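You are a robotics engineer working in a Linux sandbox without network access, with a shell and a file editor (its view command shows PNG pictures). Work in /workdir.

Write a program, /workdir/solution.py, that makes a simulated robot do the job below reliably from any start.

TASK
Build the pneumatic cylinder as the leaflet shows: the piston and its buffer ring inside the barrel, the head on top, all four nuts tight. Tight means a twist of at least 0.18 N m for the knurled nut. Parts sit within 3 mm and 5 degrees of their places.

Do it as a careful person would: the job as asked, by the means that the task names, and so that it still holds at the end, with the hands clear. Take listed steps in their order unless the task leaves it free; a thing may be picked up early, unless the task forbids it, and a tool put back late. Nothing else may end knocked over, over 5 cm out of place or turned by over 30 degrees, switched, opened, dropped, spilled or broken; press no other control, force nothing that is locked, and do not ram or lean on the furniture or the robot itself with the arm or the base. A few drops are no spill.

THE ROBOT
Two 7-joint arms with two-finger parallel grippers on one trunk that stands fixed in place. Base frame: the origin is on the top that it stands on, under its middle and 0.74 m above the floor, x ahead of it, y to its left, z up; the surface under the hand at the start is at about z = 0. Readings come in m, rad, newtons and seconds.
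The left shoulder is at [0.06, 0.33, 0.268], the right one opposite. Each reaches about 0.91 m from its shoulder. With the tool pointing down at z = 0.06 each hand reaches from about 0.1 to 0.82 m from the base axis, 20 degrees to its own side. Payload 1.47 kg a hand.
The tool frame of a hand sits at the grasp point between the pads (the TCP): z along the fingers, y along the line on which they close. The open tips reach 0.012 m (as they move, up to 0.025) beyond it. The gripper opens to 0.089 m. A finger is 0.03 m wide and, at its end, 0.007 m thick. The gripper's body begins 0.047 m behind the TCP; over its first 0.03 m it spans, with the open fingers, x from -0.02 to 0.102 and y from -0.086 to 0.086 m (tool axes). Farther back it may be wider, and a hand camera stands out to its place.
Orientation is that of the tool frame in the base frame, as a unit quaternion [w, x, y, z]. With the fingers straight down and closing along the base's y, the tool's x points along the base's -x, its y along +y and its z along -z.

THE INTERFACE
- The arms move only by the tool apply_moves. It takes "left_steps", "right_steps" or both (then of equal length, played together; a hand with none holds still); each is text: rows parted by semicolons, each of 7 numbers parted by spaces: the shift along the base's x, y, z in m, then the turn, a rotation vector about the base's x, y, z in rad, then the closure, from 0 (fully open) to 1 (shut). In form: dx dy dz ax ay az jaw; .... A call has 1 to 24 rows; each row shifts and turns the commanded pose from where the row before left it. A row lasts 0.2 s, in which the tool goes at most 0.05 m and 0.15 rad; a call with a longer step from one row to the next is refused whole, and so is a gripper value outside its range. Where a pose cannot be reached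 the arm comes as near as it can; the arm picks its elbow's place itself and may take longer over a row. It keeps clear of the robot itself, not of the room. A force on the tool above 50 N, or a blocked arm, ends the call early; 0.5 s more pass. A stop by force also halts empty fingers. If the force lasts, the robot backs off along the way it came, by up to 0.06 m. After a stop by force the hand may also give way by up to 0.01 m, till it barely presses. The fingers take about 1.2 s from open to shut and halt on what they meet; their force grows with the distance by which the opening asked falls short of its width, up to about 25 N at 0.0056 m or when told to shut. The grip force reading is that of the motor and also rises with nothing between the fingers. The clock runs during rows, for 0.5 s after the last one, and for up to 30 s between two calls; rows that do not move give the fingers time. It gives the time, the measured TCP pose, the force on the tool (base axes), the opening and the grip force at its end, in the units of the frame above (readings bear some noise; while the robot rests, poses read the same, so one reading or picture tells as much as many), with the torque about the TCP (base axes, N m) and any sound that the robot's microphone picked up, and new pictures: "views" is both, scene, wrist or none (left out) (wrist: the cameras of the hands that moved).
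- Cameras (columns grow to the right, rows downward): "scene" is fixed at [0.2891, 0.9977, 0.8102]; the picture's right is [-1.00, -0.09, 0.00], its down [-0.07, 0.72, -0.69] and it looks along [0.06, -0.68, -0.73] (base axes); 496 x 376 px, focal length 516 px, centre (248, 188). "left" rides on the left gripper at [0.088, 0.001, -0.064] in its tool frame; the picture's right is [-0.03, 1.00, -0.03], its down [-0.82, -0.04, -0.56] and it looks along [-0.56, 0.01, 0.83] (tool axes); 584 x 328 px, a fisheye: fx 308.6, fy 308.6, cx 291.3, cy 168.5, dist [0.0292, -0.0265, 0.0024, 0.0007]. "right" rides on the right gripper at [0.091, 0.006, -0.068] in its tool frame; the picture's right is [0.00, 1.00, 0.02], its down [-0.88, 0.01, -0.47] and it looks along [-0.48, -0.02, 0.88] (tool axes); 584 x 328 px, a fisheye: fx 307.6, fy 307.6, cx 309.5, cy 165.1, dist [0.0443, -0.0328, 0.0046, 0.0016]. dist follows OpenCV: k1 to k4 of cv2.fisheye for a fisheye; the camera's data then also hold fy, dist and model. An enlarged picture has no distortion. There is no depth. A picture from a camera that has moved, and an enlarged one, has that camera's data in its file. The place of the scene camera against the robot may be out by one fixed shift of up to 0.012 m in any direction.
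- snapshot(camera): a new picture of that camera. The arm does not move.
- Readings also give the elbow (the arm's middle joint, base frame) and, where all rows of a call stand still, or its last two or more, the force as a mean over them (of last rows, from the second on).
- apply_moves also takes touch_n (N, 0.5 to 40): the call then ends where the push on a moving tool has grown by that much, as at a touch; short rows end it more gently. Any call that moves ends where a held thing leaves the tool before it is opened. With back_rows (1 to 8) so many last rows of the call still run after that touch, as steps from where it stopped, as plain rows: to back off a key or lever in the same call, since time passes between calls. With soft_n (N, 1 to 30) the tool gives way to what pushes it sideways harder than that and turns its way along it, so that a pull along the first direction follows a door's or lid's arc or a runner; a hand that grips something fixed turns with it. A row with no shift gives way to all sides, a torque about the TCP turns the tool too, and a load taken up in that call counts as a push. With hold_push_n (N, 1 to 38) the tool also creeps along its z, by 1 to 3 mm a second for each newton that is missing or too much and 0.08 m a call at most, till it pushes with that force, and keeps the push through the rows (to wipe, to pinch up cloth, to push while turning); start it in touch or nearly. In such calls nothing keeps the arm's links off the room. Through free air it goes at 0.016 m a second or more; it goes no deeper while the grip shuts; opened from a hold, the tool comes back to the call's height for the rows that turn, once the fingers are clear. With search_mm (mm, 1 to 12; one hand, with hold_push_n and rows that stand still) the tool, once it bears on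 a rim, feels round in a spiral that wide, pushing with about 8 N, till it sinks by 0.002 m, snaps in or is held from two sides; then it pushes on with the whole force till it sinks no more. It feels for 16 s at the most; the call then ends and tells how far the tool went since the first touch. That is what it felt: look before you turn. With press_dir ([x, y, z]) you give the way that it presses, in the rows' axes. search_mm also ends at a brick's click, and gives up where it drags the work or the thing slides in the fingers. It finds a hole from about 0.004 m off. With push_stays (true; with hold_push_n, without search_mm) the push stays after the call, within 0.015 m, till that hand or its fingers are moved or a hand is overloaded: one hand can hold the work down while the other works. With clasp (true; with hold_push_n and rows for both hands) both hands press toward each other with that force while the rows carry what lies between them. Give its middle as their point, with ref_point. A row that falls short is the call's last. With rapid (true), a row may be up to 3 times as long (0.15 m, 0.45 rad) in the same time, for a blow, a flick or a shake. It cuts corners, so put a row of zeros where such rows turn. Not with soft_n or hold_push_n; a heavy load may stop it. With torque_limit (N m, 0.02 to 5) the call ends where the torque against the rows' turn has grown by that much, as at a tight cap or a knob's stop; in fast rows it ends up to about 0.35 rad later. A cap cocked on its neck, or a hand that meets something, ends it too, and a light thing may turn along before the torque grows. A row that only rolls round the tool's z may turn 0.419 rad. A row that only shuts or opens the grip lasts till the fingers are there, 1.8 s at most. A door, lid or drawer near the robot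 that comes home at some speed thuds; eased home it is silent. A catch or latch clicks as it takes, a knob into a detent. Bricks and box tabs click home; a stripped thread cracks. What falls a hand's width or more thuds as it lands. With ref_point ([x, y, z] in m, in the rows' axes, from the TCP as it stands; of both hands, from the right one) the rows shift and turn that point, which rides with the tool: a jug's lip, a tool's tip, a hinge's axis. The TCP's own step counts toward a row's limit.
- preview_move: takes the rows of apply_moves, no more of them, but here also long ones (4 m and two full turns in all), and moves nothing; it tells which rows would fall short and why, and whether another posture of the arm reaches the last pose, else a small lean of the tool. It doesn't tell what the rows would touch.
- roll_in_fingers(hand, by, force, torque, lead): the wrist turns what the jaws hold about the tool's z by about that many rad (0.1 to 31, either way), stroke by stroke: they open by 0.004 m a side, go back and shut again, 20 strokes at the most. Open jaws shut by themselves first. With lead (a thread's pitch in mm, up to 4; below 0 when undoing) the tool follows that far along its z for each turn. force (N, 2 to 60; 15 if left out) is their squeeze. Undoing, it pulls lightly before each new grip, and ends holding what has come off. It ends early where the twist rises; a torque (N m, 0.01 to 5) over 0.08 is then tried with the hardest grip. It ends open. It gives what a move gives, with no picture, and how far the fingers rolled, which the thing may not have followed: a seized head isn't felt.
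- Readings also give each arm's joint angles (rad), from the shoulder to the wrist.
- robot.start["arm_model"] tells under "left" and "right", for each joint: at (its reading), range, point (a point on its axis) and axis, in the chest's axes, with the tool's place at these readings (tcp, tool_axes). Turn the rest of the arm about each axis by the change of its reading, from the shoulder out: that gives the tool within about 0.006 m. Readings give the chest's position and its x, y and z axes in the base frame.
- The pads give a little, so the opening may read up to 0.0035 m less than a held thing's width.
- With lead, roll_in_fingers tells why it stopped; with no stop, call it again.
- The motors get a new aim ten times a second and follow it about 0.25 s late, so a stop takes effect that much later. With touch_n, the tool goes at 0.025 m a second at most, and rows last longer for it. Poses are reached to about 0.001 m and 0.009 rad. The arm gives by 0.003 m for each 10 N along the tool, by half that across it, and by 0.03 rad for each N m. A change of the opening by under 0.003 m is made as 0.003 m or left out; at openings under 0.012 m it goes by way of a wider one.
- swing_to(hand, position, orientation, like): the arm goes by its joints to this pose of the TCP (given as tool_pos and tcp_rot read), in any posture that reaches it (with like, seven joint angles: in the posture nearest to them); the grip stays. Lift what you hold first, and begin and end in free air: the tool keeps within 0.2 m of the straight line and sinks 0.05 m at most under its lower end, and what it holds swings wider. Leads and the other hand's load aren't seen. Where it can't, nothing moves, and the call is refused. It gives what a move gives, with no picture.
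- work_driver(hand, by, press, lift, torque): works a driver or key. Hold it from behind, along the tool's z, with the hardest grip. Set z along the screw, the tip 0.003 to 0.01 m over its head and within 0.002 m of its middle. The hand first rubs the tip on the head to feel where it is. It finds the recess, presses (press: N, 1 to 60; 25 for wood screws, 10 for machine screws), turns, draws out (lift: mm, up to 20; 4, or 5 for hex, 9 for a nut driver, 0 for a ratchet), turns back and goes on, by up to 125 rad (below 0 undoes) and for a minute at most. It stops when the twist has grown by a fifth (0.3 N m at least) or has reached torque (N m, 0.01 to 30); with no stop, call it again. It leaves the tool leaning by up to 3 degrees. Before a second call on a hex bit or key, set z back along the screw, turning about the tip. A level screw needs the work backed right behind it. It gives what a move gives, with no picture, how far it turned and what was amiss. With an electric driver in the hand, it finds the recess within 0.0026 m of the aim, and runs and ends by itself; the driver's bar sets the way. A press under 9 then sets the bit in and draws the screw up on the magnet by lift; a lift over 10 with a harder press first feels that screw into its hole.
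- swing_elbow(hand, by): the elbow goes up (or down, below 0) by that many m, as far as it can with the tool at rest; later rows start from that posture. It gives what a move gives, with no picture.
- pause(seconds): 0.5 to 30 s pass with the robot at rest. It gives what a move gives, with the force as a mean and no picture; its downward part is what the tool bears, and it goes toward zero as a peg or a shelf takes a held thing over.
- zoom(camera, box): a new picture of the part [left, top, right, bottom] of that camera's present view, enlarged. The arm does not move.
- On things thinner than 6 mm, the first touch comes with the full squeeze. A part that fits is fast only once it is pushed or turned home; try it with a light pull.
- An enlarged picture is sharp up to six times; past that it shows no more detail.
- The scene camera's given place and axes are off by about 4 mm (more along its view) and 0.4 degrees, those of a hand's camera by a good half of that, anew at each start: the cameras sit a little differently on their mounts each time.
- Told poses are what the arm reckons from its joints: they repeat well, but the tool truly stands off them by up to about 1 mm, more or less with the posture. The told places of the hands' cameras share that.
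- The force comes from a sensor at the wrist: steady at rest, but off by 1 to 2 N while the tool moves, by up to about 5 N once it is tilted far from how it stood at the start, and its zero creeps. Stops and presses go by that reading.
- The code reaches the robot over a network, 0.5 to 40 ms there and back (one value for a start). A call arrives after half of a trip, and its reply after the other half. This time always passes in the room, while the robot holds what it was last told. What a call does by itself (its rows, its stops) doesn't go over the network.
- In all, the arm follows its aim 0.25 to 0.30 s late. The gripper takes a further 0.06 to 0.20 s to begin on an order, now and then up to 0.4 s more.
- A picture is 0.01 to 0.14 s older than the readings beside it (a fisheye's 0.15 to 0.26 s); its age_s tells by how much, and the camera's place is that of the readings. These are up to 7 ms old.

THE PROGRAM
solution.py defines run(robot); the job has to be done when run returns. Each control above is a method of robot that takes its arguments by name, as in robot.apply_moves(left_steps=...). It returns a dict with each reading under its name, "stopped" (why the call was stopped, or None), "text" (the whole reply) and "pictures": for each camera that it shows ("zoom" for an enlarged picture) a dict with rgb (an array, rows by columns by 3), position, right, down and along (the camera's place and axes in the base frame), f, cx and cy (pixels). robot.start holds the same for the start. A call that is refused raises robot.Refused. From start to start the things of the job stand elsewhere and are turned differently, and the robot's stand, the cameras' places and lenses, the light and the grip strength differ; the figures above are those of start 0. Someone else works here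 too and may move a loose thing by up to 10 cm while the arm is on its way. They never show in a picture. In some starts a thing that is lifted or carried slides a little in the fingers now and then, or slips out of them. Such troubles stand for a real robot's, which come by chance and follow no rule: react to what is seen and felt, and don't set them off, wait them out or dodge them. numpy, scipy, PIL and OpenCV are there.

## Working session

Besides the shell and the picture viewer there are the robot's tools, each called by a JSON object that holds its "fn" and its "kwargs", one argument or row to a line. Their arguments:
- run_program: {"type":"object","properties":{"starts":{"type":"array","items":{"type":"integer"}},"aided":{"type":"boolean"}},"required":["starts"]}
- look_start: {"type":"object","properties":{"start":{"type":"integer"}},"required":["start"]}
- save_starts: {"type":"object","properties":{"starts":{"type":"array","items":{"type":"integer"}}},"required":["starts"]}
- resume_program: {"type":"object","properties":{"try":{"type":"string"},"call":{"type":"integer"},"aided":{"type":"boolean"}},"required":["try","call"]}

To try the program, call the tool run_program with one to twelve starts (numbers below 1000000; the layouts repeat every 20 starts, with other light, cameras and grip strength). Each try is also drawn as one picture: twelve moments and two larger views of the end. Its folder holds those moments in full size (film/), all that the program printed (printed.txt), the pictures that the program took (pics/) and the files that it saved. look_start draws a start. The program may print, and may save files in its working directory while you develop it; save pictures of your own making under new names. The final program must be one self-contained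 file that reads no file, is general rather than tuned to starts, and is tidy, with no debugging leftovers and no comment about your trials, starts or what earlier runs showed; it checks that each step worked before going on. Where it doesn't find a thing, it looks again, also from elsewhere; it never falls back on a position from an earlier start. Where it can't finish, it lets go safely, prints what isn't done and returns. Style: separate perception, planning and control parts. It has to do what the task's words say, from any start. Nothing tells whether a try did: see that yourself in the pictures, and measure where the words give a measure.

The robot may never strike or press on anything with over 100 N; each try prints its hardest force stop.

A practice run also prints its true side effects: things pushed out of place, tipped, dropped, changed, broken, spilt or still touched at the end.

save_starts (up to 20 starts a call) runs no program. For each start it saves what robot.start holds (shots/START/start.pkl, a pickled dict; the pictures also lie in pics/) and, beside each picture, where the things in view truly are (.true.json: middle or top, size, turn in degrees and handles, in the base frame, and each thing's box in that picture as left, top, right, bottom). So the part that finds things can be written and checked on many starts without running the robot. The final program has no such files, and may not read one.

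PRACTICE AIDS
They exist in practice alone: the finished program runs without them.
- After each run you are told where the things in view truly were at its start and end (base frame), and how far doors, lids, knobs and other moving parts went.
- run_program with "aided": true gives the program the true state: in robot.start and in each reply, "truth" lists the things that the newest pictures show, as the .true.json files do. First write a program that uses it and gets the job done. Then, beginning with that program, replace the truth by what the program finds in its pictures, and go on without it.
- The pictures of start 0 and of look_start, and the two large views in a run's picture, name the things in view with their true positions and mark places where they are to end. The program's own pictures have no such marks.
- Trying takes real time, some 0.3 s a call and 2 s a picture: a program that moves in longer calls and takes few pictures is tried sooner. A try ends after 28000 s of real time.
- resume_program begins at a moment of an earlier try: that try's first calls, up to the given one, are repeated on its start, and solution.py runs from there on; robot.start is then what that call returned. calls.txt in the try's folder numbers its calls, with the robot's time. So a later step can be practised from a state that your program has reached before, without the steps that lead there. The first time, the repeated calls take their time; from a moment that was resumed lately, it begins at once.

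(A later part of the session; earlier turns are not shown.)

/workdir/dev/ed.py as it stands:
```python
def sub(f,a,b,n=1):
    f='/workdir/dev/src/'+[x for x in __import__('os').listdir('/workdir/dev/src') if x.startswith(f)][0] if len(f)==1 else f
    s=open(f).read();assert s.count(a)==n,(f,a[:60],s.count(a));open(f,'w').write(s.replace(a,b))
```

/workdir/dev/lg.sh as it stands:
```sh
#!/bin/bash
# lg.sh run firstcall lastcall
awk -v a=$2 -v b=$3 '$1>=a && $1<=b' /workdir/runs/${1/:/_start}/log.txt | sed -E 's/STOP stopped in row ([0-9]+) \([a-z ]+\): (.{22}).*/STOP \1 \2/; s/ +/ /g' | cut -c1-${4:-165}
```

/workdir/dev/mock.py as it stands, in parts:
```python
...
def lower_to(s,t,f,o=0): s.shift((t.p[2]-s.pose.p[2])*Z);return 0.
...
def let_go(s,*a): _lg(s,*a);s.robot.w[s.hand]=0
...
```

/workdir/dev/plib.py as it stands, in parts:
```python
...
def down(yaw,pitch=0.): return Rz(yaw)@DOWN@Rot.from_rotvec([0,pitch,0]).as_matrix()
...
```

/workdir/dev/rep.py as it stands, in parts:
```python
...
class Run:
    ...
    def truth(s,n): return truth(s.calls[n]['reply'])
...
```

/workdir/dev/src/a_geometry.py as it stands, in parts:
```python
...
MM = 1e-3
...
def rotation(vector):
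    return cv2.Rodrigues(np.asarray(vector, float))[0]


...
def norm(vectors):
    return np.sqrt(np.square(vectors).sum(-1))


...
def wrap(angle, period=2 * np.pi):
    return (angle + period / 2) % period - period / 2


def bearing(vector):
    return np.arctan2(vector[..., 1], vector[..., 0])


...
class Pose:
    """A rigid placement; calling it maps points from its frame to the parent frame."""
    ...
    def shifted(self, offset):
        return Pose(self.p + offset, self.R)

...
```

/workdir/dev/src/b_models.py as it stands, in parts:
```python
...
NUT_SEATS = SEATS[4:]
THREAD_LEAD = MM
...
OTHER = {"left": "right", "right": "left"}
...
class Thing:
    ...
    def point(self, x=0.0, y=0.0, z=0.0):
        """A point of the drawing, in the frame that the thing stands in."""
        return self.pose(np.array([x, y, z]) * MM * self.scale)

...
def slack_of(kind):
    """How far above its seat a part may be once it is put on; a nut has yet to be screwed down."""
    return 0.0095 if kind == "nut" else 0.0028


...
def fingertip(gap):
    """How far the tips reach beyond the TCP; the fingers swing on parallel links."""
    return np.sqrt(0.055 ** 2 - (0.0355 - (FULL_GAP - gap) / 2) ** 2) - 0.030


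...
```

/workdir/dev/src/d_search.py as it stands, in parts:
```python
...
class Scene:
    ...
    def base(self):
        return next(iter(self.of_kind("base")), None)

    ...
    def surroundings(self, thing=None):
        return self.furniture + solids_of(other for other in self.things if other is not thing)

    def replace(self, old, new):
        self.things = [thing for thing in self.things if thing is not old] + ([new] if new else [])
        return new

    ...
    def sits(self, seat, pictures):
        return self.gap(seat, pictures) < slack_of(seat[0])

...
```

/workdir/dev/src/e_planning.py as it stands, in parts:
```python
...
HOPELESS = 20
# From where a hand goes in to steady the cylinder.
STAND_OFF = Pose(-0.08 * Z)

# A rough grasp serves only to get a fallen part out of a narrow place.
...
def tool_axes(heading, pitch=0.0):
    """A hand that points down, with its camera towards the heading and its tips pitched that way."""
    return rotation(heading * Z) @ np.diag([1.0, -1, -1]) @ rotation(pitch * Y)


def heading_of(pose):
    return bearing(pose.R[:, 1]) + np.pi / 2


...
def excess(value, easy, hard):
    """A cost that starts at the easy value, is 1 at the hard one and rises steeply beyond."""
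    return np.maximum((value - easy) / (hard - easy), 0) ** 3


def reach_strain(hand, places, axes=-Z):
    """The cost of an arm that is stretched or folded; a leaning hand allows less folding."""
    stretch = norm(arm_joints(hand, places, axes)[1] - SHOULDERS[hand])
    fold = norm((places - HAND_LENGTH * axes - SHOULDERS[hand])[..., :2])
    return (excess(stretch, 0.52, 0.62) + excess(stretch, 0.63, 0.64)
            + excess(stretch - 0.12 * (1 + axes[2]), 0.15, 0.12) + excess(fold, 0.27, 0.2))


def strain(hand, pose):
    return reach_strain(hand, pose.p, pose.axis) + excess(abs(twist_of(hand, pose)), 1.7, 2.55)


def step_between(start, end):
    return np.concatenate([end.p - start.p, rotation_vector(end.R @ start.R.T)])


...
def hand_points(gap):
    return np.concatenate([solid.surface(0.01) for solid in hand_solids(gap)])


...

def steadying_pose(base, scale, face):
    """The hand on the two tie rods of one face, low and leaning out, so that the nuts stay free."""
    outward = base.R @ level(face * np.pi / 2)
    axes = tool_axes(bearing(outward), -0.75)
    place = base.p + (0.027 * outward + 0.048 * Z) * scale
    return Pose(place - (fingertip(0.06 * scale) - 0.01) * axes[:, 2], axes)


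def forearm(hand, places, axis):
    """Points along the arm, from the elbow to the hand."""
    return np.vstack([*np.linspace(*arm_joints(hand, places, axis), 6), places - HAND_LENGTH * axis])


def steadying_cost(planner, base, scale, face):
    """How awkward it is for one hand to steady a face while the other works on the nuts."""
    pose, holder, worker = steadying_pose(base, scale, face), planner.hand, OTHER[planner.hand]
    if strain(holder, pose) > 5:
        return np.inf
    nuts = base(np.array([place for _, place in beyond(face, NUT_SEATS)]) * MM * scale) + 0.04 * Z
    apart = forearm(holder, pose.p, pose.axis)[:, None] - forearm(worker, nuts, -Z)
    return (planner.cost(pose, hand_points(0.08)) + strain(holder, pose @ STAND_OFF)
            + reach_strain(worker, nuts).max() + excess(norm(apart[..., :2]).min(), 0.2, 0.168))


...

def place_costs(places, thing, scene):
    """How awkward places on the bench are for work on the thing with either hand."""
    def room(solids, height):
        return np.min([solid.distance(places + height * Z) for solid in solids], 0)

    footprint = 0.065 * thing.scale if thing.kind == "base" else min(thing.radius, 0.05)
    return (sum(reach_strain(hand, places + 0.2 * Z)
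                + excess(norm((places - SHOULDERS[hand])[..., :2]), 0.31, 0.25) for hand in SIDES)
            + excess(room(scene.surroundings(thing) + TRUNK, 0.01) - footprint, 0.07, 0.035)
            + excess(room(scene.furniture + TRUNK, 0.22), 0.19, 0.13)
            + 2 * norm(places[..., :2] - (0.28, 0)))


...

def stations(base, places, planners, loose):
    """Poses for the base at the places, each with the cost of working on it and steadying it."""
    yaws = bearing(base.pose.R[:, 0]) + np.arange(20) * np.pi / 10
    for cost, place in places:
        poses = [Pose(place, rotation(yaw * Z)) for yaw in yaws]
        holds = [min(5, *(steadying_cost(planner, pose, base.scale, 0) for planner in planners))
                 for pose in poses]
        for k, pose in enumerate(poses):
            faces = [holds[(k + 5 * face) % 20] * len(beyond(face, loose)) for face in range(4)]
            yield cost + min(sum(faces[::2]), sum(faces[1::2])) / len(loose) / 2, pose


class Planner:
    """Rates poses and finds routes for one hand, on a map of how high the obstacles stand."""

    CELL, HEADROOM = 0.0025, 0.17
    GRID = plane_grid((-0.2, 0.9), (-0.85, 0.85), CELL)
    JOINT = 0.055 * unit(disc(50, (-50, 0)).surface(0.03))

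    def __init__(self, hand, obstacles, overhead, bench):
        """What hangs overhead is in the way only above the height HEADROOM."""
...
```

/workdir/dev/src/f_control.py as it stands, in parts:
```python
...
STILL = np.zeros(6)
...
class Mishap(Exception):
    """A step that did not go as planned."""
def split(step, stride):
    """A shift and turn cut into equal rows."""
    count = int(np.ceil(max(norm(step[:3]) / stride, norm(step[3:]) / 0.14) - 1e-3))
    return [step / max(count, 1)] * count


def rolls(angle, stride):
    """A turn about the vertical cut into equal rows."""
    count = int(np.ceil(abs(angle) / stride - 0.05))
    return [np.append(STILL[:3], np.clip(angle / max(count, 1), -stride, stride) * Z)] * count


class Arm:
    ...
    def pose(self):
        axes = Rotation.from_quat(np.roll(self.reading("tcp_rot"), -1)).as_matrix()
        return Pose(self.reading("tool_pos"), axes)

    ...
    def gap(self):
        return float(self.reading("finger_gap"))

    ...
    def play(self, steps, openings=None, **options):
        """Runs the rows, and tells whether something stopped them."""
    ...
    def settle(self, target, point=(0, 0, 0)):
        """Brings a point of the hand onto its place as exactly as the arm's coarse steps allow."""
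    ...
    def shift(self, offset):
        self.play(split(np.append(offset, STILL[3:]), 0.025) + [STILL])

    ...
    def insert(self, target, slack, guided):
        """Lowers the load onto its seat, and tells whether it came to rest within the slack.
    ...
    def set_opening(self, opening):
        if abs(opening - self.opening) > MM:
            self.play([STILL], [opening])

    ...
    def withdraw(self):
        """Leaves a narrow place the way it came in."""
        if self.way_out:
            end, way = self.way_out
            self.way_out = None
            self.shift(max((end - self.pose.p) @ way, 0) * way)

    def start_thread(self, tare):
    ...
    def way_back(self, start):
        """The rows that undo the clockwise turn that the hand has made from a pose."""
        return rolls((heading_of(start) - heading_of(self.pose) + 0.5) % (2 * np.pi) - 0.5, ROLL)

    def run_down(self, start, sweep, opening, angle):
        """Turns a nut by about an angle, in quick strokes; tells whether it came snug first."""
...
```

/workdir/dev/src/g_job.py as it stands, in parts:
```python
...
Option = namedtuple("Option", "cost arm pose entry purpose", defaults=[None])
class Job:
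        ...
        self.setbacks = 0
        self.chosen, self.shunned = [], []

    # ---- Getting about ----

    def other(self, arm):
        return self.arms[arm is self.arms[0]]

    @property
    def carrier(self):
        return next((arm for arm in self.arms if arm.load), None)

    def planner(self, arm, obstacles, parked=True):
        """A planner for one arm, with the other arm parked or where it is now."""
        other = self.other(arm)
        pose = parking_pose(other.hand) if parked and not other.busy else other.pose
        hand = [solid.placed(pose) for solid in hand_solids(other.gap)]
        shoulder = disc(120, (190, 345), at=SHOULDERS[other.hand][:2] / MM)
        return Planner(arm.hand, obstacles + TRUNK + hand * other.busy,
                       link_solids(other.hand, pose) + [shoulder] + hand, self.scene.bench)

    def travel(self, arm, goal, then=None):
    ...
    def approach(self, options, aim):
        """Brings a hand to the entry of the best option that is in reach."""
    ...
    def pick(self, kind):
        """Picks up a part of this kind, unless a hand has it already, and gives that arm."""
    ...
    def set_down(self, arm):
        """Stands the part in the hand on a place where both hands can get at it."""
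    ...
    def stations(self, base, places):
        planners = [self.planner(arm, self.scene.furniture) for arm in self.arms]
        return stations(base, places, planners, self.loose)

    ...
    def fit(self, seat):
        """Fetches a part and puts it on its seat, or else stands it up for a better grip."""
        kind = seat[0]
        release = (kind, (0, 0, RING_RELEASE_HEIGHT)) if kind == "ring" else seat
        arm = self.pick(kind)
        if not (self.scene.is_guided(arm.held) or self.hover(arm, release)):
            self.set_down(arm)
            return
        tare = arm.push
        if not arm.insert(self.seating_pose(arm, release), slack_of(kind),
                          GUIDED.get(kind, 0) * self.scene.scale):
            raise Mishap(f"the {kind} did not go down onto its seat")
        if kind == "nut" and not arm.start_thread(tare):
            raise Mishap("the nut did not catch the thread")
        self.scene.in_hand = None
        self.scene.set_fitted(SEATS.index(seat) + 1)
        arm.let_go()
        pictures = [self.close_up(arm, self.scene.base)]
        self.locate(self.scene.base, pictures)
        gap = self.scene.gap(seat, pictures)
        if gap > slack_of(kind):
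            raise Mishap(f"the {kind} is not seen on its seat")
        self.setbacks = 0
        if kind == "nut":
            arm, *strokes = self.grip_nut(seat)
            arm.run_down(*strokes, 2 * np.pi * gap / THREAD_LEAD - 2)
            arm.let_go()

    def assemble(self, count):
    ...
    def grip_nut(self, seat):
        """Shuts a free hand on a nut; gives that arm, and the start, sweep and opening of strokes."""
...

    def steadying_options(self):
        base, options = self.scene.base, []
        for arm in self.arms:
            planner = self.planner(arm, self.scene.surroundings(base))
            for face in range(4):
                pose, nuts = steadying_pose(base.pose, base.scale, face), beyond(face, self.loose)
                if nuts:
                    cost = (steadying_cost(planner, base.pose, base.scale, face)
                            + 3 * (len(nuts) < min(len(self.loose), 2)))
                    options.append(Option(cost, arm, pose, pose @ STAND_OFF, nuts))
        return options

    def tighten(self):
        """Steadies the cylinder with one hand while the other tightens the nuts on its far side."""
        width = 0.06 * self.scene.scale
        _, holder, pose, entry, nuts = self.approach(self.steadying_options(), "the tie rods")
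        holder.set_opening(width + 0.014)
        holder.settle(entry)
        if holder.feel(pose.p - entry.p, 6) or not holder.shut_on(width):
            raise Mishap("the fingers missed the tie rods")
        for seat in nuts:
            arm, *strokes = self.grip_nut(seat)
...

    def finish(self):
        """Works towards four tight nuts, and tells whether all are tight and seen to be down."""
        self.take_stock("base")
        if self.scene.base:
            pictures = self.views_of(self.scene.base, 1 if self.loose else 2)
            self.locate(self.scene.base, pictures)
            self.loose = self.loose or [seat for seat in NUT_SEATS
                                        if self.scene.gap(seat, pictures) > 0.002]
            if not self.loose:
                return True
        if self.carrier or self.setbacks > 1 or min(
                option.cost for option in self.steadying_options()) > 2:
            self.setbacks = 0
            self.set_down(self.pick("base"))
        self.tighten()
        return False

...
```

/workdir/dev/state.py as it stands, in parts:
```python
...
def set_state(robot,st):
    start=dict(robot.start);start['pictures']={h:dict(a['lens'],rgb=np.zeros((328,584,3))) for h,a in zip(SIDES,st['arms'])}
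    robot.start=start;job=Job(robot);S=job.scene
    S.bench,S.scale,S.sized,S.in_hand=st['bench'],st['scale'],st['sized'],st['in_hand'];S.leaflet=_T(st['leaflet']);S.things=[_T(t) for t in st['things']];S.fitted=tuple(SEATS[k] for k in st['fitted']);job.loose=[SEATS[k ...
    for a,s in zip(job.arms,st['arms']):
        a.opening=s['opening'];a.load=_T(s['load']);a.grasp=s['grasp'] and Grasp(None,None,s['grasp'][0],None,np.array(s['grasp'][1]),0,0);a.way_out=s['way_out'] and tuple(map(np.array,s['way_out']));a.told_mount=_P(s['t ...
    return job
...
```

{"fn": "run_program", "kwargs": {
  "starts": [4,6,7,8,9,11,12,17],
  "aided": true
}}

```text
start 4: the program ran to its end; ended at 1077 s after 555 calls; force stops 0; side effects: none; picture: runs/029_start4/film.png
truly, at the start (base frame, m): cylinder base middle [0.134, -0.197, 0.046], turned -38.0 degrees; cylinder barrel middle [0.458, -0.365, 0.025], turned -141.0 degrees; piston middle [0.106, 0.112, 0.042], turned 29.0 degrees; buffer ring middle [0.321, 0.118, -0.002], turned -71.0 degrees; cylinder head middle [0.382, 0.208, 0.006], turned -58.0 degrees; knurled nut middle [0.347, -0.067, 0.003], turned 152.0 degrees; knurled nut middle [0.296, -0.321, 0.003], turned 5.0 degrees; knurled nut middle [0.308, -0.166, 0.003], turned -123.0 degrees; knurled nut middle [0.319, -0.236, 0.003], turned 50.0 degrees; cylinder leaflet middle [0.544, -0.058, 0.117], turned -94.0 degrees
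truly, at the end (base frame, m): cylinder base middle [0.284, -0.008, 0.046], turned 29.0 degrees; cylinder barrel middle [0.28, 0.0, 0.047], turned 46.0 degrees; piston middle [0.28, 0.0, 0.07], turned -139.0 degrees; buffer ring middle [0.28, 0.0, 0.041], turned 47.0 degrees; cylinder head middle [0.28, 0.0, 0.092], turned 119.0 degrees; knurled nut middle [0.269, -0.037, 0.107], turned 157.0 degrees; knurled nut middle [0.243, 0.01, 0.106], turned 13.0 degrees; knurled nut middle [0.316, -0.011, 0.106], turned -22.0 degrees; knurled nut middle [0.291, 0.036, 0.107], turned 61.0 degrees
Trying again: the barrel slipped out of the fingers.
built at 877 s
undo ['TURNED 0.69', 'held 0.11', 'TURNED 0.68', 'held 0.00']
The cylinder is built and all four nuts are tight.

start 6: the program ran to its end; ended at 1152 s after 618 calls; force stops 0; side effects: none; picture: runs/029_start6/film.png
truly, at the start (base frame, m): cylinder base middle [0.192, 0.199, 0.054], turned 135.0 degrees; cylinder barrel middle [0.287, 0.03, 0.032], turned -177.0 degrees; piston middle [0.17, 0.043, 0.05], turned 109.0 degrees; buffer ring middle [0.365, 0.35, 0.001], turned 66.0 degrees; cylinder head middle [0.417, 0.232, 0.011], turned 95.0 degrees; knurled nut middle [0.035, -0.08, 0.007], turned -30.0 degrees; knurled nut middle [0.198, -0.18, 0.007], turned 87.0 degrees; knurled nut middle [0.192, 0.095, 0.007], turned 100.0 degrees; knurled nut middle [0.093, -0.039, 0.007], turned 57.0 degrees; cylinder leaflet middle [0.491, -0.042, 0.134], turned -136.0 degrees
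truly, at the end (base frame, m): cylinder base middle [0.254, 0.086, 0.054], turned -139.0 degrees; cylinder barrel middle [0.261, 0.079, 0.055], turned 13.0 degrees; piston middle [0.261, 0.079, 0.08], turned -29.0 degrees; buffer ring middle [0.261, 0.079, 0.049], turned -157.0 degrees; cylinder head middle [0.26, 0.079, 0.105], turned -139.0 degrees; knurled nut middle [0.22, 0.082, 0.12], turned -10.0 degrees; knurled nut middle [0.302, 0.076, 0.12], turned -154.0 degrees; knurled nut middle [0.258, 0.038, 0.12], turned 98.0 degrees; knurled nut middle [0.264, 0.12, 0.12], turned 82.0 degrees
Trying again: the nut is not where it was.
built at 991 s
undo ['TURNED 0.68', 'held 0.13', 'held 0.14', 'TURNED 0.68']
The cylinder is built and all four nuts are tight.

start 7: the program ran to its end; ended at 1107 s after 600 calls; force stops 0; side effects: none; picture: runs/029_start7/film.png
truly, at the start (base frame, m): cylinder base middle [0.432, -0.165, 0.055], turned 88.0 degrees; cylinder barrel middle [0.112, 0.084, 0.034], turned 33.0 degrees; piston middle [0.342, -0.095, 0.052], turned 123.0 degrees; buffer ring middle [0.141, -0.205, 0.006], turned 151.0 degrees; cylinder head middle [0.21, -0.059, 0.014], turned 140.0 degrees; knurled nut middle [0.301, -0.39, 0.011], turned 168.0 degrees; knurled nut middle [0.279, -0.318, 0.011], turned -29.0 degrees; knurled nut middle [0.422, -0.368, 0.011], turned -79.0 degrees; knurled nut middle [0.356, -0.265, 0.011], turned -40.0 degrees; cylinder leaflet middle [0.599, -0.021, 0.122], turned -42.0 degrees
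truly, at the end (base frame, m): cylinder base middle [0.263, 0.033, 0.055], turned 157.0 degrees; cylinder barrel middle [0.259, 0.024, 0.057], turned -139.0 degrees; piston middle [0.26, 0.024, 0.08], turned 24.0 degrees; buffer ring middle [0.26, 0.023, 0.051], turned 76.0 degrees; cylinder head middle [0.259, 0.024, 0.103], turned -23.0 degrees; knurled nut middle [0.296, 0.039, 0.118], turned -75.0 degrees; knurled nut middle [0.245, 0.061, 0.118], turned 31.0 degrees; knurled nut middle [0.274, -0.012, 0.117], turned -114.0 degrees; knurled nut middle [0.223, 0.01, 0.118], turned 39.0 degrees
Trying again: the piston is not where it was.
built at 900 s
undo ['TURNED 0.68', 'held 0.10', 'held 0.02', 'TURNED 0.69']
The cylinder is built and all four nuts are tight.

start 8: the program ran to its end; ended at 1053 s after 557 calls; force stops 0; side effects: none; picture: runs/029_start8/film.png
truly, at the start (base frame, m): cylinder base middle [0.163, -0.179, 0.047], turned 38.0 degrees; cylinder barrel middle [0.19, -0.061, 0.027], turned 13.0 degrees; piston middle [0.304, -0.267, 0.043], turned 177.0 degrees; buffer ring middle [0.268, 0.044, 0.0], turned 104.0 degrees; cylinder head middle [0.292, 0.182, 0.008], turned 146.0 degrees; knurled nut middle [0.269, -0.351, 0.005], turned 175.0 degrees; knurled nut middle [0.22, -0.354, 0.005], turned -63.0 degrees; knurled nut middle [0.43, -0.177, 0.005], turned -53.0 degrees; knurled nut middle [0.397, -0.473, 0.005], turned 157.0 degrees; cylinder leaflet middle [0.571, -0.106, 0.119], turned -92.0 degrees
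truly, at the end (base frame, m): cylinder base middle [0.348, -0.078, 0.047], turned 89.0 degrees; cylinder barrel middle [0.339, -0.078, 0.048], turned 41.0 degrees; piston middle [0.339, -0.078, 0.07], turned -141.0 degrees; buffer ring middle [0.339, -0.078, 0.042], turned 137.0 degrees; cylinder head middle [0.339, -0.078, 0.091], turned 179.0 degrees; knurled nut middle [0.365, -0.105, 0.105], turned 40.0 degrees; knurled nut middle [0.366, -0.053, 0.105], turned -65.0 degrees; knurled nut middle [0.313, -0.104, 0.105], turned -106.0 degrees; knurled nut middle [0.314, -0.052, 0.105], turned 72.0 degrees
Trying again: the piston is not where it was.
built at 888 s
undo ['held 0.06', 'TURNED 0.68', 'TURNED 0.68', 'held 0.03']
The cylinder is built and all four nuts are tight.

start 9: the program ran to its end; ended at 589 s after 514 calls; force stops 0; side effects: none; picture: runs/029_start9/film.png
truly, at the start (base frame, m): cylinder base middle [0.214, 0.039, 0.05], turned 84.0 degrees; cylinder barrel middle [0.275, -0.426, 0.028], turned -6.0 degrees; piston middle [0.188, -0.056, 0.046], turned -153.0 degrees; buffer ring middle [0.318, 0.036, -0.001], turned -157.0 degrees; cylinder head middle [0.271, 0.284, 0.008], turned 40.0 degrees; knurled nut middle [0.322, -0.147, 0.004], turned 167.0 degrees; knurled nut middle [0.228, -0.222, 0.004], turned 141.0 degrees; knurled nut middle [0.262, -0.173, 0.004], turned 4.0 degrees; knurled nut middle [0.289, -0.106, 0.004], turned -2.0 degrees; cylinder leaflet middle [0.513, 0.023, 0.115], turned -87.0 degrees
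truly, at the end (base frame, m): cylinder base middle [0.185, 0.123, 0.05], turned -137.0 degrees; cylinder barrel middle [0.191, 0.116, 0.051], turned -110.0 degrees; piston middle [0.192, 0.116, 0.075], turned 9.0 degrees; buffer ring middle [0.192, 0.117, 0.045], turned -95.0 degrees; cylinder head middle [0.191, 0.116, 0.099], turned 42.0 degrees; knurled nut middle [0.322, -0.147, 0.004], turned 167.0 degrees; knurled nut middle [0.228, -0.222, 0.004], turned 141.0 degrees; knurled nut middle [0.262, -0.173, 0.004], turned 4.0 degrees; knurled nut middle [0.193, 0.156, 0.12], turned -163.0 degrees
Trying again: the base slipped out of the fingers.
Trying again: the base slipped out of the fingers.
Trying again: the base is not where it was.
Trying again: the piston did not go down onto its seat.
Trying again: the piston did not go down onto its seat.
Trying again: the nut did not catch the thread.
Trying again: the nut did not catch the thread.
Trying again: no hand can reach the base.
Trying again: no hand can reach the base.
Trying again: no hand can reach a free place.
Not finished, as a step failed too often. Parts not fitted: nut, nut, nut, nut. Nuts not tight: 4.

start 11: the program ran to its end; ended at 1066 s after 531 calls; force stops 0; side effects: none; picture: runs/029_start11/film.png
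truly, at the start (base frame, m): cylinder base middle [0.343, 0.133, 0.055], turned -140.0 degrees; cylinder barrel middle [0.404, 0.606, 0.034], turned -165.0 degrees; piston middle [0.057, 0.138, 0.052], turned -36.0 degrees; buffer ring middle [0.504, 0.299, 0.006], turned -139.0 degrees; cylinder head middle [0.252, 0.401, 0.014], turned -170.0 degrees; knurled nut middle [0.195, 0.277, 0.011], turned -145.0 degrees; knurled nut middle [0.273, 0.158, 0.011], turned 66.0 degrees; knurled nut middle [0.174, 0.016, 0.011], turned -164.0 degrees; knurled nut middle [0.261, 0.238, 0.011], turned 34.0 degrees; cylinder leaflet middle [0.623, 0.105, 0.124], turned -127.0 degrees
truly, at the end (base frame, m): cylinder base middle [0.265, -0.029, 0.055], turned 35.0 degrees; cylinder barrel middle [0.26, -0.021, 0.057], turned 7.0 degrees; piston middle [0.261, -0.021, 0.08], turned 179.0 degrees; buffer ring middle [0.261, -0.021, 0.051], turned -2.0 degrees; cylinder head middle [0.26, -0.021, 0.103], turned -55.0 degrees; knurled nut middle [0.221, -0.014, 0.118], turned -53.0 degrees; knurled nut middle [0.298, -0.028, 0.118], turned 116.0 degrees; knurled nut middle [0.253, -0.06, 0.118], turned -20.0 degrees; knurled nut middle [0.267, 0.017, 0.118], turned 180.0 degrees
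built at 938 s
Not finished, as no hand can reach the tie rods. Parts not fitted: none. Nuts not tight: 1.

start 12: the program ran to its end; ended at 974 s after 513 calls; force stops 0; side effects: none; picture: runs/029_start12/film.png
truly, at the start (base frame, m): cylinder base middle [0.363, 0.22, 0.054], turned -66.0 degrees; cylinder barrel middle [0.475, 0.385, 0.033], turned 67.0 degrees; piston middle [0.207, 0.129, 0.05], turned -48.0 degrees; buffer ring middle [0.338, 0.082, 0.004], turned -44.0 degrees; cylinder head middle [0.578, 0.353, 0.013], turned -124.0 degrees; knurled nut middle [0.322, 0.329, 0.01], turned -138.0 degrees; knurled nut middle [0.237, 0.261, 0.01], turned -168.0 degrees; knurled nut middle [0.232, -0.216, 0.01], turned -105.0 degrees; knurled nut middle [0.256, -0.001, 0.01], turned 108.0 degrees; cylinder leaflet middle [0.469, -0.016, 0.125], turned -135.0 degrees
truly, at the end (base frame, m): cylinder base middle [0.288, 0.113, 0.054], turned 54.0 degrees; cylinder barrel middle [0.281, 0.118, 0.055], turned -159.0 degrees; piston middle [0.281, 0.118, 0.078], turned 147.0 degrees; buffer ring middle [0.281, 0.118, 0.049], turned 107.0 degrees; cylinder head middle [0.281, 0.118, 0.101], turned 54.0 degrees; knurled nut middle [0.287, 0.08, 0.116], turned -144.0 degrees; knurled nut middle [0.242, 0.112, 0.116], turned -174.0 degrees; knurled nut middle [0.274, 0.156, 0.116], turned 1.0 degrees; knurled nut middle [0.319, 0.125, 0.115], turned 66.0 degrees
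built at 817 s
undo ['TURNED 0.68', 'held 0.02', 'held 0.15', 'TURNED 0.68']
The cylinder is built and all four nuts are tight.

start 17: the program ran to its end; ended at 819 s after 396 calls; force stops 0; side effects: none; picture: runs/029_start17/film.png
truly, at the start (base frame, m): cylinder base middle [0.16, 0.15, 0.055], turned -92.0 degrees; cylinder barrel middle [0.206, 0.002, 0.033], turned 127.0 degrees; piston middle [0.255, -0.254, 0.051], turned 163.0 degrees; buffer ring middle [0.427, 0.282, 0.003], turned 44.0 degrees; cylinder head middle [0.265, 0.378, 0.012], turned -91.0 degrees; knurled nut middle [0.328, 0.05, 0.009], turned 95.0 degrees; knurled nut middle [0.18, -0.285, 0.009], turned 98.0 degrees; knurled nut middle [0.203, -0.371, 0.009], turned -167.0 degrees; knurled nut middle [0.131, -0.102, 0.009], turned -31.0 degrees; cylinder leaflet middle [0.494, -0.003, 0.118], turned -93.0 degrees
truly, at the end (base frame, m): cylinder base middle [0.27, -0.122, 0.055], turned 43.0 degrees; cylinder barrel middle [0.263, -0.115, 0.057], turned 107.0 degrees; piston middle [0.263, -0.115, 0.081], turned 141.0 degrees; buffer ring middle [0.263, -0.115, 0.05], turned -2.0 degrees; cylinder head middle [0.264, -0.116, 0.106], turned -137.0 degrees; knurled nut middle [0.305, -0.117, 0.121], turned 98.0 degrees; knurled nut middle [0.18, -0.285, 0.009], turned 98.0 degrees; knurled nut middle [0.301, 0.022, 0.009], turned -96.0 degrees; knurled nut middle [0.262, -0.156, 0.121], turned 12.0 degrees
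Trying again: the head slipped out of the fingers.
Trying again: the base is not where it was.
Trying again: the nut did not go down onto its seat.
Trying again: the nut did not go down onto its seat.
Trying again: the nut did not go down onto its seat.
Trying again: the nut did not go down onto its seat.
Not finished, as a step failed too often. Parts not fitted: nut, nut. Nuts not tight: 4.
```

```bash
cd /workdir && for s in 4 6 7 8 12; do echo "== $s"; awk '/> tighten/{t=1; printf "| "} t&&/> grip_nut/{printf "n%s:", $5} t&&/torque_limit=0.(2|18)/{match($0,/ T [-0-9.]+/); printf "%s%s(%s) ", ($0~/=0.18/?"U":""), ($0~/STOP/?"s":"-"), substr($0,RSTART+3,RLENGTH-3)} END{print ""}' runs/029_start$s/log.txt; done; n=$(grep -m1 "limit=0.18" runs/029_start12/log.txt | cut -d' ' -f1); dev/lg.sh 029:12 $((n-3)) $((n+1)) 150;  n=$(grep -m2 "limit=0.18" runs/029_start12/log.txt | tail -1| cut -d' ' -f1); dev/lg.sh 029:12 $((n-3)) $((n+1)) 150
```

```text
== 4
| n5:s(0.01) s(-0.12) n6:-(0.1) s(-0.09) s(-0.12) | n4:s(-0.1) s(-0.12) n7:s(-0.1) s(-0.1) | n6:U-(0.02) n7:Us(0.13) | n4:U-(0.01) | n5:Us(0.02) 
== 6
| n5:s(-0.07) s(-0.04) n6:s(-0.09) s(-0.15) | n4:s(-0.11) s(-0.14) n7:s(-0.14) s(-0.12) | n4:U-(-0.01) n7:Us(0.09) | n5:Us(0.16) n6:U-(-0.02) 
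== 7
| n5:s(-0.01) s(-0.01) n6:s(-0.05) s(-0.05) | n4:s(-0.08) s(-0.1) n7:s(-0.09) s(-0.13) | n4:U-(-0.03) n5:Us(0.11) | n7:Us(0.06) | n6:U-(0.02) 
== 8
| n4:s(-0.07) s(-0.12) n7:-(0.14) s(-0.03) s(-0.06) | n5:s(-0.1) s(-0.07) n6:s(-0.09) s(-0.1) | n4:Us(0.11) n7:U-(0.0) | n5:U-(-0.01) n6:Us(0.05) 
== 12
| n5:s(-0.11) s(-0.05) n6:s(-0.05) s(-0.1) | n4:s(-0.16) s(-0.11) n7:s(-0.13) s(-0.14) | n4:U-(-0.01) n7:Us(0.05) | n5:Us(0.14) n6:U-(0.02) 
445 846 mv r 1 d 0.0 0.0 0.0 -> 287.2 80.5 146.1 h3.136 p0.004 j7 -2.03 F 0.3 -1.5 0.1 T 0.01 g 26.2 
446 847 mv r 1 d 0.0 0.0 0.0 -> 287.2 80.6 146.1 h3.136 p0.004 j7 -2.03 F 0.6 0.5 -0.4 T 0.0 g 31.1 
447 848 mv r 3 d 0.0 0.0 0.0 -> 287.0 80.9 146.0 h1.936 p0.003 j7 -0.84 F 0.5 0.4 -0.1 T 0.0 g 31.1 
448 854 mv r 24 d 0.0 0.0 0.0 torque_limit=0.18 -> 286.9 80.8 146.2 h2.618 p0.003 j7 -1.51 F 0.4 -0.2 -0.3 T -0.01 g 25.9 
449 856 mv r 1 d 0.0 0.0 0.0 -> 286.9 80.8 146.2 h2.618 p0.003 j7 -1.51 F 0.6 0.2 -0.5 T -0.01 g 33.3 
457 865 mv r 1 d 0.0 0.0 0.0 -> 241.9 112.0 145.9 h-3.027 p0.004 j7 -2.00 F 0.5 -1.3 0.0 T -0.02 g 26.2 
458 866 mv r 1 d 0.0 0.0 0.0 -> 241.8 113.4 146.0 h-3.027 p0.002 j7 -2.01 F 0.8 0.2 -0.8 T 0.0 g 31.1 
459 867 mv r 3 d 0.0 0.0 0.0 -> 241.4 113.0 145.9 h2.052 p0.002 j7 -0.81 F 0.9 0.7 0.2 T -0.02 g 31.1 
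460 868 mv r 24 d 0.0 0.0 0.0 torque_limit=0.18 -> 242.0 112.9 146.2 h2.074 p0.001 j7 -0.83 F 1.2 0.6 -0.2 T 0.05 g 25.9 STOP 4 the torque grew by the
461 869 mv r 1 d 0.0 0.0 0.0 -> 241.9 112.9 146.1 h2.067 p0.002 j7 -0.83 F 0.3 0.2 -0.6 T -0.01 g 33.3 
```

```bash
cd /workdir/dev && export OMP_NUM_THREADS=1 && cat > /tmp/a.py <<'EOF'
import sys;sys.path.insert(0,'/workdir/dev')
from rep import *
R=Run('029:12');last=None
print(sum('truth' in c['reply'] for c in R.calls.values()),sum(bool(c['pics']) for c in R.calls.values()),len(R.calls))
for n,c in R.calls.items():
    if n>330 and 'truth' in c['reply'] and c['reply']['truth']:
        T=truth(c['reply'])
        if 'base' in T and len(T.get('nut',[]))==4:
            b=T['base'][0];o=[(int(wrap(t['yaw']-b['yaw'],360))) for t in T['nut']]
            if o!=last: print(n,c['name'],b['yaw'],o)
            last=o
EOF
python /tmp/a.py; cd ..; grep -B1 "> set_down" runs/029_start{12,4,6}/log.txt | grep -o "F .*g [0-9.]*"; cat dev/m3.py | head -20; cat /tmp/mock0.txt /tmp/mock1.txt | grep -c ok;  cat /tmp/mock0.txt /tmp/mock1.txt | grep -v ' ok ' | cut -c1-230
```

```text
513 85 513
331 apply_moves -87.0 [-112, -138, -83, 16]
332 apply_moves -87.0 [-112, -138, -83, 10]
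343 apply_moves -87.0 [-112, -138, 39, 10]
344 apply_moves -87.0 [-112, -138, -16, 10]
347 apply_moves -87.0 [-113, -139, -89, 10]
350 apply_moves -87.0 [-112, -139, -94, 10]
351 apply_moves -87.0 [-113, -139, -94, 10]
354 apply_moves -88.0 [-112, -138, -93, 11]
375 apply_moves 56.0 [-112, -138, -93, 10]
380 apply_moves 56.0 [-112, -138, -93, 11]
387 apply_moves 56.0 [-112, -139, -93, 11]
389 apply_moves 56.0 [-113, -139, -93, 11]
392 apply_moves 56.0 [-112, -139, -93, 11]
396 apply_moves 56.0 [10, -139, -93, 11]
397 apply_moves 56.0 [165, -139, -93, 11]
400 apply_moves 56.0 [129, -139, -93, 11]
402 apply_moves 56.0 [129, -139, -93, 10]
403 apply_moves 56.0 [123, -139, -93, 11]
404 apply_moves 55.0 [124, -138, -92, 11]
411 apply_moves 55.0 [123, -138, -92, 11]
412 apply_moves 55.0 [123, -16, -92, 11]
413 apply_moves 55.0 [123, 164, -92, 11]
416 apply_moves 55.0 [123, 127, -92, 11]
417 apply_moves 55.0 [123, 127, -93, 11]
419 apply_moves 55.0 [123, 129, -93, 11]
448 apply_moves 55.0 [162, 129, -93, 11]
460 apply_moves 55.0 [162, 131, -93, 11]
489 apply_moves 54.0 [163, 132, -92, 12]
490 apply_moves 55.0 [162, 131, -93, 11]
491 apply_moves 54.0 [162, 132, -92, 12]
492 apply_moves 54.0 [163, 132, -92, 12]
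495 apply_moves 55.0 [162, 131, -93, 11]
499 apply_moves 54.0 [162, 132, -92, 12]
502 apply_moves 55.0 [162, 131, -54, 11]
503 apply_moves 54.0 [163, 132, -53, 12]
506 apply_moves 54.0 [162, 132, -53, 12]
F 0.1 -0.6 -6.0 T 0.0 g 60.9
F 0.7 -0.7 -11.4 T 0.02 g 73.1
F 0.0 0.0 -5.5 T 0.0 g 59.2
F 0.5 -1.0 -9.7 T -0.01 g 71.6
F -0.2 -0.1 -6.9 T 0.0 g 64.4
F 0.2 0.0 0.0 T 0.0 g 27.2
F 0.3 -0.2 -0.3 T -0.01 g 28.0
F 0.5 -0.2 -0.3 T 0.02 g 28.0
F -0.6 0.4 -14.2 T 0.0 g 77.6
def main(rec):
    R=rec.r;h='left';p0=np.array(R.start[h+'_tool_pos'])
    def yaw():
        T=R.snapshot(camera=h)['truth'];n=min([t for t in T if 'nut' in t['name']],key=lambda t:norm(np.array(t['centre'])[:2]-p0[:2]))
        return n['yaw'],[t['yaw'] for t in T if 'head' in t['name']]
    def mv(s,**k):
        r=R.apply_moves(**{h+'_steps':s},**k);return r
    print(yaw());j0=R.start[h+'_joint angles'][6]
    def go(d,lim):
        r=mv(';'.join(['0 0 0 0 0 %f 1'%(d/12)]*12),torque_limit=lim);d=j0-r[h+'_joint angles'][6]
        print(lim,'turned %.2f'%d,bool(r['stopped']),r[h+'_torque'][2],yaw(),[l for l in r['text'].split('\n') if 'heard' in l])
        mv(';'.join(['0 0 0 0 0 0 .62']+['0 0 0 0 0 %f .62'%(d/9)]*9+['0 0 0 0 0 0 1']))
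    j0=mv(';'.join(['0 0 0 0 0 0 .62']+['0 0 0 0 0 -.4 .62']*4+['0 0 0 0 0 0 1']))[h+'_joint angles'][6]
    for lim in (.15,.2,.25,.3,.35,.5,.5): go(1.5,lim)
    for lim in (.05,.08,.1,.12,.15,.18,.2,.22,.25,.28,.3,.35,.4): go(-1.5,lim)
    for tq in (.25,.4):
        r=R.roll_in_fingers(hand=h,by=3,force=60,torque=tq);print(r['text'].split('chest axes')[1][60:],r[h+'_joint angles'][6]-j0,yaw())
31
20 FAIL ring[306.3 -11.7 14.2 y-150.9 t90.0] 43s put:base0 barrel3.2 put:barrel drop:barrel90 barrel9.0R put:barrel barrel3.5 put:barrel drop:barrel90 barrel7.8R put:barrel barrel4.0 put:barrel drop:ring90 ring7.5R put:ring ring3.
24 FAIL nut[325.8 -190.2 -1.5 y-113.9 t70.5] 47s base2.9 put:base0 drop:nut180 drop:nut0 drop:nut70 nut3.2 put:nut NO:nut(0) NO:nut(0) NO:nut(0) NO:nut(0) [ 0.26 -0.02]
26 FAIL nut[52.5 -46.2 20.5 y-2.4 t180.0] 50s put:base0 drop:ring90 ring6.7R put:ring ring3.3 put:ring nut4.6 drop:nut180 SWING NO:nut(0) NO:nut(0) NO:nut(0) NO:nut(0) [0.24 0.16]
31 FAIL head[394.0 15.2 29.8 y114.9 t180.0] 28s put:base0 piston3.1 put:piston drop:piston0 drop:piston99 drop:head180 NO:head(0) NO:head(0) NO:head(0) NO:head(0) [0.3  0.02]
```

```bash
cd /workdir && grep -m1 "> finish" runs/029_start{12,8,4}/log.txt; cat > dev/m6.py <<'EOF'
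def main(rec):
    job=set_state(rec,STATE)
    def yaws(seat):
        T=job.arms[0].readings['truth'];p=job.scene.base.point(*seat[1])
        b=[t for t in T if 'base' in t['name']][0]['yaw'];n=min([t for t in T if 'nut' in t['name']],key=lambda t:norm(np.array(t['centre'])[:2]-p[:2]))
        return np.array([n['yaw']-b,b])
    def stroke(arm,start,sweep,opening,seat,lim,press,rate):
        arm.set_opening(opening);arm.settle(Pose(start.p,arm.pose.R));arm.play(arm.way_back(start));y=yaws(seat)
        turn=[STILL]+[np.append(-press*MM*Z,STILL[3:])]*bool(press)+rolls(-min(sweep,20*rate),rate);arm.play(turn,[0]*len(turn),torque_limit=lim)
        d=-wrap(yaws(seat)-y,360);s=bool(arm.readings['stopped'])
        print('%.2f%s%d%s%s'%(lim,'s' if s else '-',d[0],'/b%d'%d[1]*int(abs(d[1])>1),'(%.0fN)'%arm.push*bool(press and lim>.25)),end=' ');return s
    for r in range(4):
        for k in (0,2,1,3):
            seat=NUT_SEATS[k];arm,*st=job.grip_nut(seat);print('\nr%d n%d:'%(r,k),end=' ');press=2.2*(k>1)
            if not r: arm.run_down(*st,55)
            for lim in ((.27,) if not r else (.1,.15,.2,.27)):
                for _ in range(4):
                    if stroke(arm,*st,seat,lim,press,.1 if not r else .06): break
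            arm.let_go()
    print()
EOF
export OMP_NUM_THREADS=1; n=$(grep -m1 "> finish" runs/029_start12/log.txt | cut -d' ' -f1); python dev/build.py dev dev/m6.py 029_start12 $n
```

```text
runs/029_start12/log.txt:303 570 > finish
runs/029_start8/log.txt:341 630 > finish
runs/029_start4/log.txt:325 610 > finish
2153 lines
```

{"fn": "resume_program", "kwargs": {
  "try": "029_start12",
  "call": 303,
  "aided": true
}}

```text
start 12: the program ran to its end; ended at 641 s after 28 calls; force stops 0; side effects: none; picture: runs/030_start12/film.png
truly, at the start (base frame, m): cylinder base middle [0.363, 0.22, 0.054], turned -66.0 degrees; cylinder barrel middle [0.475, 0.385, 0.033], turned 67.0 degrees; piston middle [0.207, 0.129, 0.05], turned -48.0 degrees; buffer ring middle [0.338, 0.082, 0.004], turned -44.0 degrees; cylinder head middle [0.578, 0.353, 0.013], turned -124.0 degrees; knurled nut middle [0.322, 0.329, 0.01], turned -138.0 degrees; knurled nut middle [0.237, 0.261, 0.01], turned -168.0 degrees; knurled nut middle [0.232, -0.216, 0.01], turned -105.0 degrees; knurled nut middle [0.256, -0.001, 0.01], turned 108.0 degrees; cylinder leaflet middle [0.469, -0.016, 0.125], turned -135.0 degrees
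truly, at the end (base frame, m): cylinder base middle [0.346, 0.193, 0.054], turned -130.0 degrees; cylinder barrel middle [0.353, 0.187, 0.055], turned 17.0 degrees; piston middle [0.353, 0.187, 0.078], turned -37.0 degrees; buffer ring middle [0.353, 0.187, 0.049], turned -77.0 degrees; cylinder head middle [0.353, 0.188, 0.102], turned -130.0 degrees; knurled nut middle [0.35, 0.226, 0.115], turned -92.0 degrees; knurled nut middle [0.392, 0.191, 0.117], turned 92.0 degrees; knurled nut middle [0.357, 0.149, 0.117], turned 147.0 degrees; knurled nut middle [0.315, 0.184, 0.116], turned -85.0 degrees; cylinder leaflet middle [0.469, -0.016, 0.125], turned -135.0 degrees

r0 n0: 0.27-13/b85 0.27-4/b110 0.27-3/b96 0.27-3/b111 y", line 2113, in g
    try: return f(self,*a,**k)
                ~^^^^^^^^^^^^^
  File "solution.py", line 1929, in grip_nut
    self.locate(self.scene.base, [self.close_up(arm, self.scene.base)])
    ~~~~~~~~~~~^^^^^^^^^^^^^^^^^^^^^^^^^^^^^^^^^^^^^^^^^^^^^^^^^^^^^^^^
  File "solution.py", line 1737, in locate
    raise Mishap(f"the {thing.kind} is not where it was")
<run_path>.Mishap: the base is not where it was
```

```bash
cd /workdir && grep torque_limit runs/030_start12/log.txt | sed -E 's/ +/ /g' | cut -c1-150 | head -5; sed -i 's/press=2.2\*(k>1)/press=(3.3,4.4,3.3,2.2)[k]/; s/for r in range(4)/for r in range(1)/' dev/m6.py; export OMP_NUM_THREADS=1; python dev/build.py dev dev/m6.py 029_start12 303
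```

```text
311 585 mv r 11 d 0.0 0.0 0.0 torque_limit=0.12 -> 349.8 226.8 145.5 h-0.987 p0.001 j7 2.12 F 2.4 -1.8 -0.5 T 0.0 g 25.5 
312 592 mv r 23 d 0.0 0.0 0.0 torque_limit=0.12 -> 349.4 227.6 145.0 h-0.981 p-0.001 j7 2.11 F 0.9 1.1 -0.7 T -0.03 g 25.5 
313 598 mv r 23 d 0.0 0.0 1.2 torque_limit=0.12 -> 349.7 227.1 148.3 h1.825 p0.002 j7 -0.50 F 0.6 -0.5 -0.1 T -0.06 g 25.5 STOP stopped in row 18 (rig
316 608 mv r 21 d 0.0 0.0 0.0 torque_limit=0.27 -> 349.4 227.6 147.1 h1.169 p-0.002 j7 0.11 F 0.8 0.5 -0.5 T 0.13 g 25.5 
319 616 mv r 21 d 0.0 0.0 0.0 torque_limit=0.27 -> 349.2 227.6 147.7 h1.172 p0.002 j7 0.10 F -0.2 0.1 -0.6 T 0.13 g 25.9 
2153 lines
```

{"fn": "resume_program", "kwargs": {
  "try": "029_start12",
  "call": 303,
  "aided": true
}}

```text
start 12: the program ran to its end; ended at 742 s after 76 calls; force stops 0; side effects: none; picture: runs/031_start12/film.png
truly, at the start (base frame, m): cylinder base middle [0.363, 0.22, 0.054], turned -66.0 degrees; cylinder barrel middle [0.475, 0.385, 0.033], turned 67.0 degrees; piston middle [0.207, 0.129, 0.05], turned -48.0 degrees; buffer ring middle [0.338, 0.082, 0.004], turned -44.0 degrees; cylinder head middle [0.578, 0.353, 0.013], turned -124.0 degrees; knurled nut middle [0.322, 0.329, 0.01], turned -138.0 degrees; knurled nut middle [0.237, 0.261, 0.01], turned -168.0 degrees; knurled nut middle [0.232, -0.216, 0.01], turned -105.0 degrees; knurled nut middle [0.256, -0.001, 0.01], turned 108.0 degrees; cylinder leaflet middle [0.469, -0.016, 0.125], turned -135.0 degrees
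truly, at the end (base frame, m): cylinder base middle [0.332, 0.207, 0.054], turned -15.0 degrees; cylinder barrel middle [0.335, 0.216, 0.055], turned 132.0 degrees; piston middle [0.335, 0.216, 0.078], turned 78.0 degrees; buffer ring middle [0.336, 0.216, 0.049], turned 37.0 degrees; cylinder head middle [0.335, 0.216, 0.101], turned -16.0 degrees; knurled nut middle [0.301, 0.197, 0.115], turned 4.0 degrees; knurled nut middle [0.316, 0.25, 0.117], turned -153.0 degrees; knurled nut middle [0.369, 0.236, 0.116], turned -57.0 degrees; knurled nut middle [0.354, 0.183, 0.115], turned 66.0 degrees; cylinder leaflet middle [0.469, -0.016, 0.125], turned -135.0 degrees

r0 n0: 0.27-22/b77(3N) 0.27-5/b108(3N) 0.27-10/b87(3N) 0.27-6/b84(4N) 
r0 n2: 0.27-103(2N) 0.27s45/b6(-0N) 
r0 n1: 0.27-19/b90(4N) 0.27-4/b87(2N) 0.27-2/b88(4N) 0.27s2/b14(-0N) y", line 2113, in g
    try: return f(self,*a,**k)
                ~^^^^^^^^^^^^^
  File "solution.py", line 1929, in grip_nut
    self.locate(self.scene.base, [self.close_up(arm, self.scene.base)])
    ~~~~~~~~~~~^^^^^^^^^^^^^^^^^^^^^^^^^^^^^^^^^^^^^^^^^^^^^^^^^^^^^^^^
  File "solution.py", line 1737, in locate
    raise Mishap(f"the {thing.kind} is not where it was")
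<run_path>.Mishap: the base is not where it was
```

```bash
cd /workdir && cp -r dev/src dev/src_bak3 && cat > /tmp/e.py <<'EOF'
import sys;sys.path.insert(0,'/workdir/dev')
from ed import sub
s=open('/workdir/dev/src/e_planning.py').read()
sub('e','''# From where a hand goes in to steady the cylinder.
STAND_OFF = Pose(-0.08 * Z)
''','''# Where a hand holds the base down by its foot, and how far it leans out to leave the nuts free.
FOOT_END, LEAN = np.array([50, 0, 5]) * MM, 0.8
''')
a=s.index('def steadying_pose');b=s.index('def forearm')
sub('e',s[a:b],'''def steadying_poses(base, scale):
    """The poses of a shut hand whose tips bear on the end of the foot."""
    for side in (1, -1):
        axes = tool_axes(bearing(base.R[:, 0]) + side * np.pi / 2) @ rotation(side * LEAN * X)
        yield Pose(base(FOOT_END * scale), axes) @ Pose((0, -0.007 * side, -fingertip(0)))


''')
a=s.index('def steadying_cost');b=s.index('def place_costs')
sub('e',s[a:b],'''def steadying_cost(planner, pose, base):
    """How awkward it is for one hand to hold the base down while the other works on the nuts."""
    holder, worker = planner.hand, OTHER[planner.hand]
    if strain(holder, pose) > 5:
        return np.inf
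    nuts = base(np.array([place for _, place in NUT_SEATS]) * MM) + 0.04 * Z
    apart = forearm(holder, pose.p, pose.axis)[:, None] - forearm(worker, nuts, -Z)
    return (planner.cost(pose, hand_points(0)) + reach_strain(worker, nuts).max()
            + excess(norm(apart[..., :2]).min(), 0.21, 0.17))


''')
a=s.index('def stations');b=s.index('class Planner')
sub('e',s[a:b],'''def stations(base, places, planners):
    """Poses for the base at the places, each with the cost of working on it and holding it down."""
    yaws = bearing(base.pose.R[:, 0]) + np.arange(20) * np.pi / 10
    for cost, place in places:
        poses = [Pose(place, rotation(yaw * Z)) for yaw in yaws]
        holds = [min(steadying_cost(planner, hold, pose) for planner in planners
                     for hold in steadying_poses(pose, base.scale)) for pose in poses]
        holds = np.minimum(holds, np.roll(holds, 10)).clip(max=3)
        yield from zip(cost + holds + 0.15 * (np.roll(holds, 1) + np.roll(holds, -1)), poses)


''')
sub('f','''            self.shift(max((end - self.pose.p) @ way, 0) * way)
''','''            turn = step_between(self.pose, Pose(R=tool_axes(heading_of(self.pose))))[3:]
            step = np.append(max((end - self.pose.p) @ way, 0) * way, turn * self.leans)
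            self.play(split(step, 0.025) + [STILL])

    def hold_down(self, target):
        """Leans over to the target and keeps pressing on it; tells whether it bears there."""
        above = target.shifted(0.008 * Z)
        if self.play(split(step_between(self.pose, above), 0.01), touch_n=8):
            return False
        self.settle(above)
        if abs(self.lower_to(target, 4, 0.007)) > 0.003:
            return False
        self.play([STILL] * 5, hold_push_n=18, press_dir=[0, 0, -1], push_stays=True)
        return True
''')
sub('f','''    @property
    def busy(self):''','''    @property
    def leans(self):
        return abs(self.pose.R[2, 1]) > 0.05

    @property
    def busy(self):''')
s=open('/workdir/dev/src/g_job.py').read()
sub('g','planners, self.loose)','planners)')
sub('g','''        if kind == "nut":
            arm, *strokes = self.grip_nut(seat)
            arm.run_down(*strokes, 2 * np.pi * gap / THREAD_LEAD - 2)
            arm.let_go()
''','')
sub('g','''        gap = self.scene.gap(seat, pictures)
        if gap > slack_of(kind):
''','''        if not self.scene.sits(seat, pictures):
''')
a=s.index('    def steadying_options');b=s.index('    def finish')
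sub('g',s[a:b],'''    def steadying_options(self):
        base, options = self.scene.base, []
        for arm, turn in itertools.product(self.arms, (0, np.pi)):
            planner = self.planner(arm, self.scene.surroundings(base))
            end = base.pose @ Pose(R=rotation(turn * Z))
            for pose in steadying_poses(end, base.scale):
                entry = Pose(end((0.16, 0, 0.1)), tool_axes(heading_of(pose)))
                options.append(Option(steadying_cost(planner, pose, end), arm, pose, entry))
        return options

    def steady(self):
        """Holds the cylinder down by its foot, and gives the arm that does so."""
        for arm in self.arms:
            arm.set_opening(min(arm.opening, 0.035))
        hold = self.approach(self.steadying_options(), "the foot of the base")
        hold.arm.set_opening(0)
        if not hold.arm.hold_down(hold.pose):
            raise Mishap("the fingers missed the foot of the base")
        return hold.arm

''')
EOF
python /tmp/e.py; python - <<'EOF'
s=open('/workdir/dev/m6.py').read()
s=s.replace('press=(3.3,4.4,3.3,2.2)[k]','press=0').replace("    for r in range(1):","""    print(['%.1f'%o.cost for o in job.steadying_options()])
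    if min(o.cost for o in job.steadying_options())>1.5: job.set_down(job.pick('base'))
    h=job.steady();print(h.hand,h.push,len(rec.calls))
    for r in range(4):""")
open('/workdir/dev/m6.py','w').write(s)
EOF
export OMP_NUM_THREADS=1; pkill -f mock.py; python dev/build.py dev dev/m6.py 029_start12 303
```

```text
2152 lines
```

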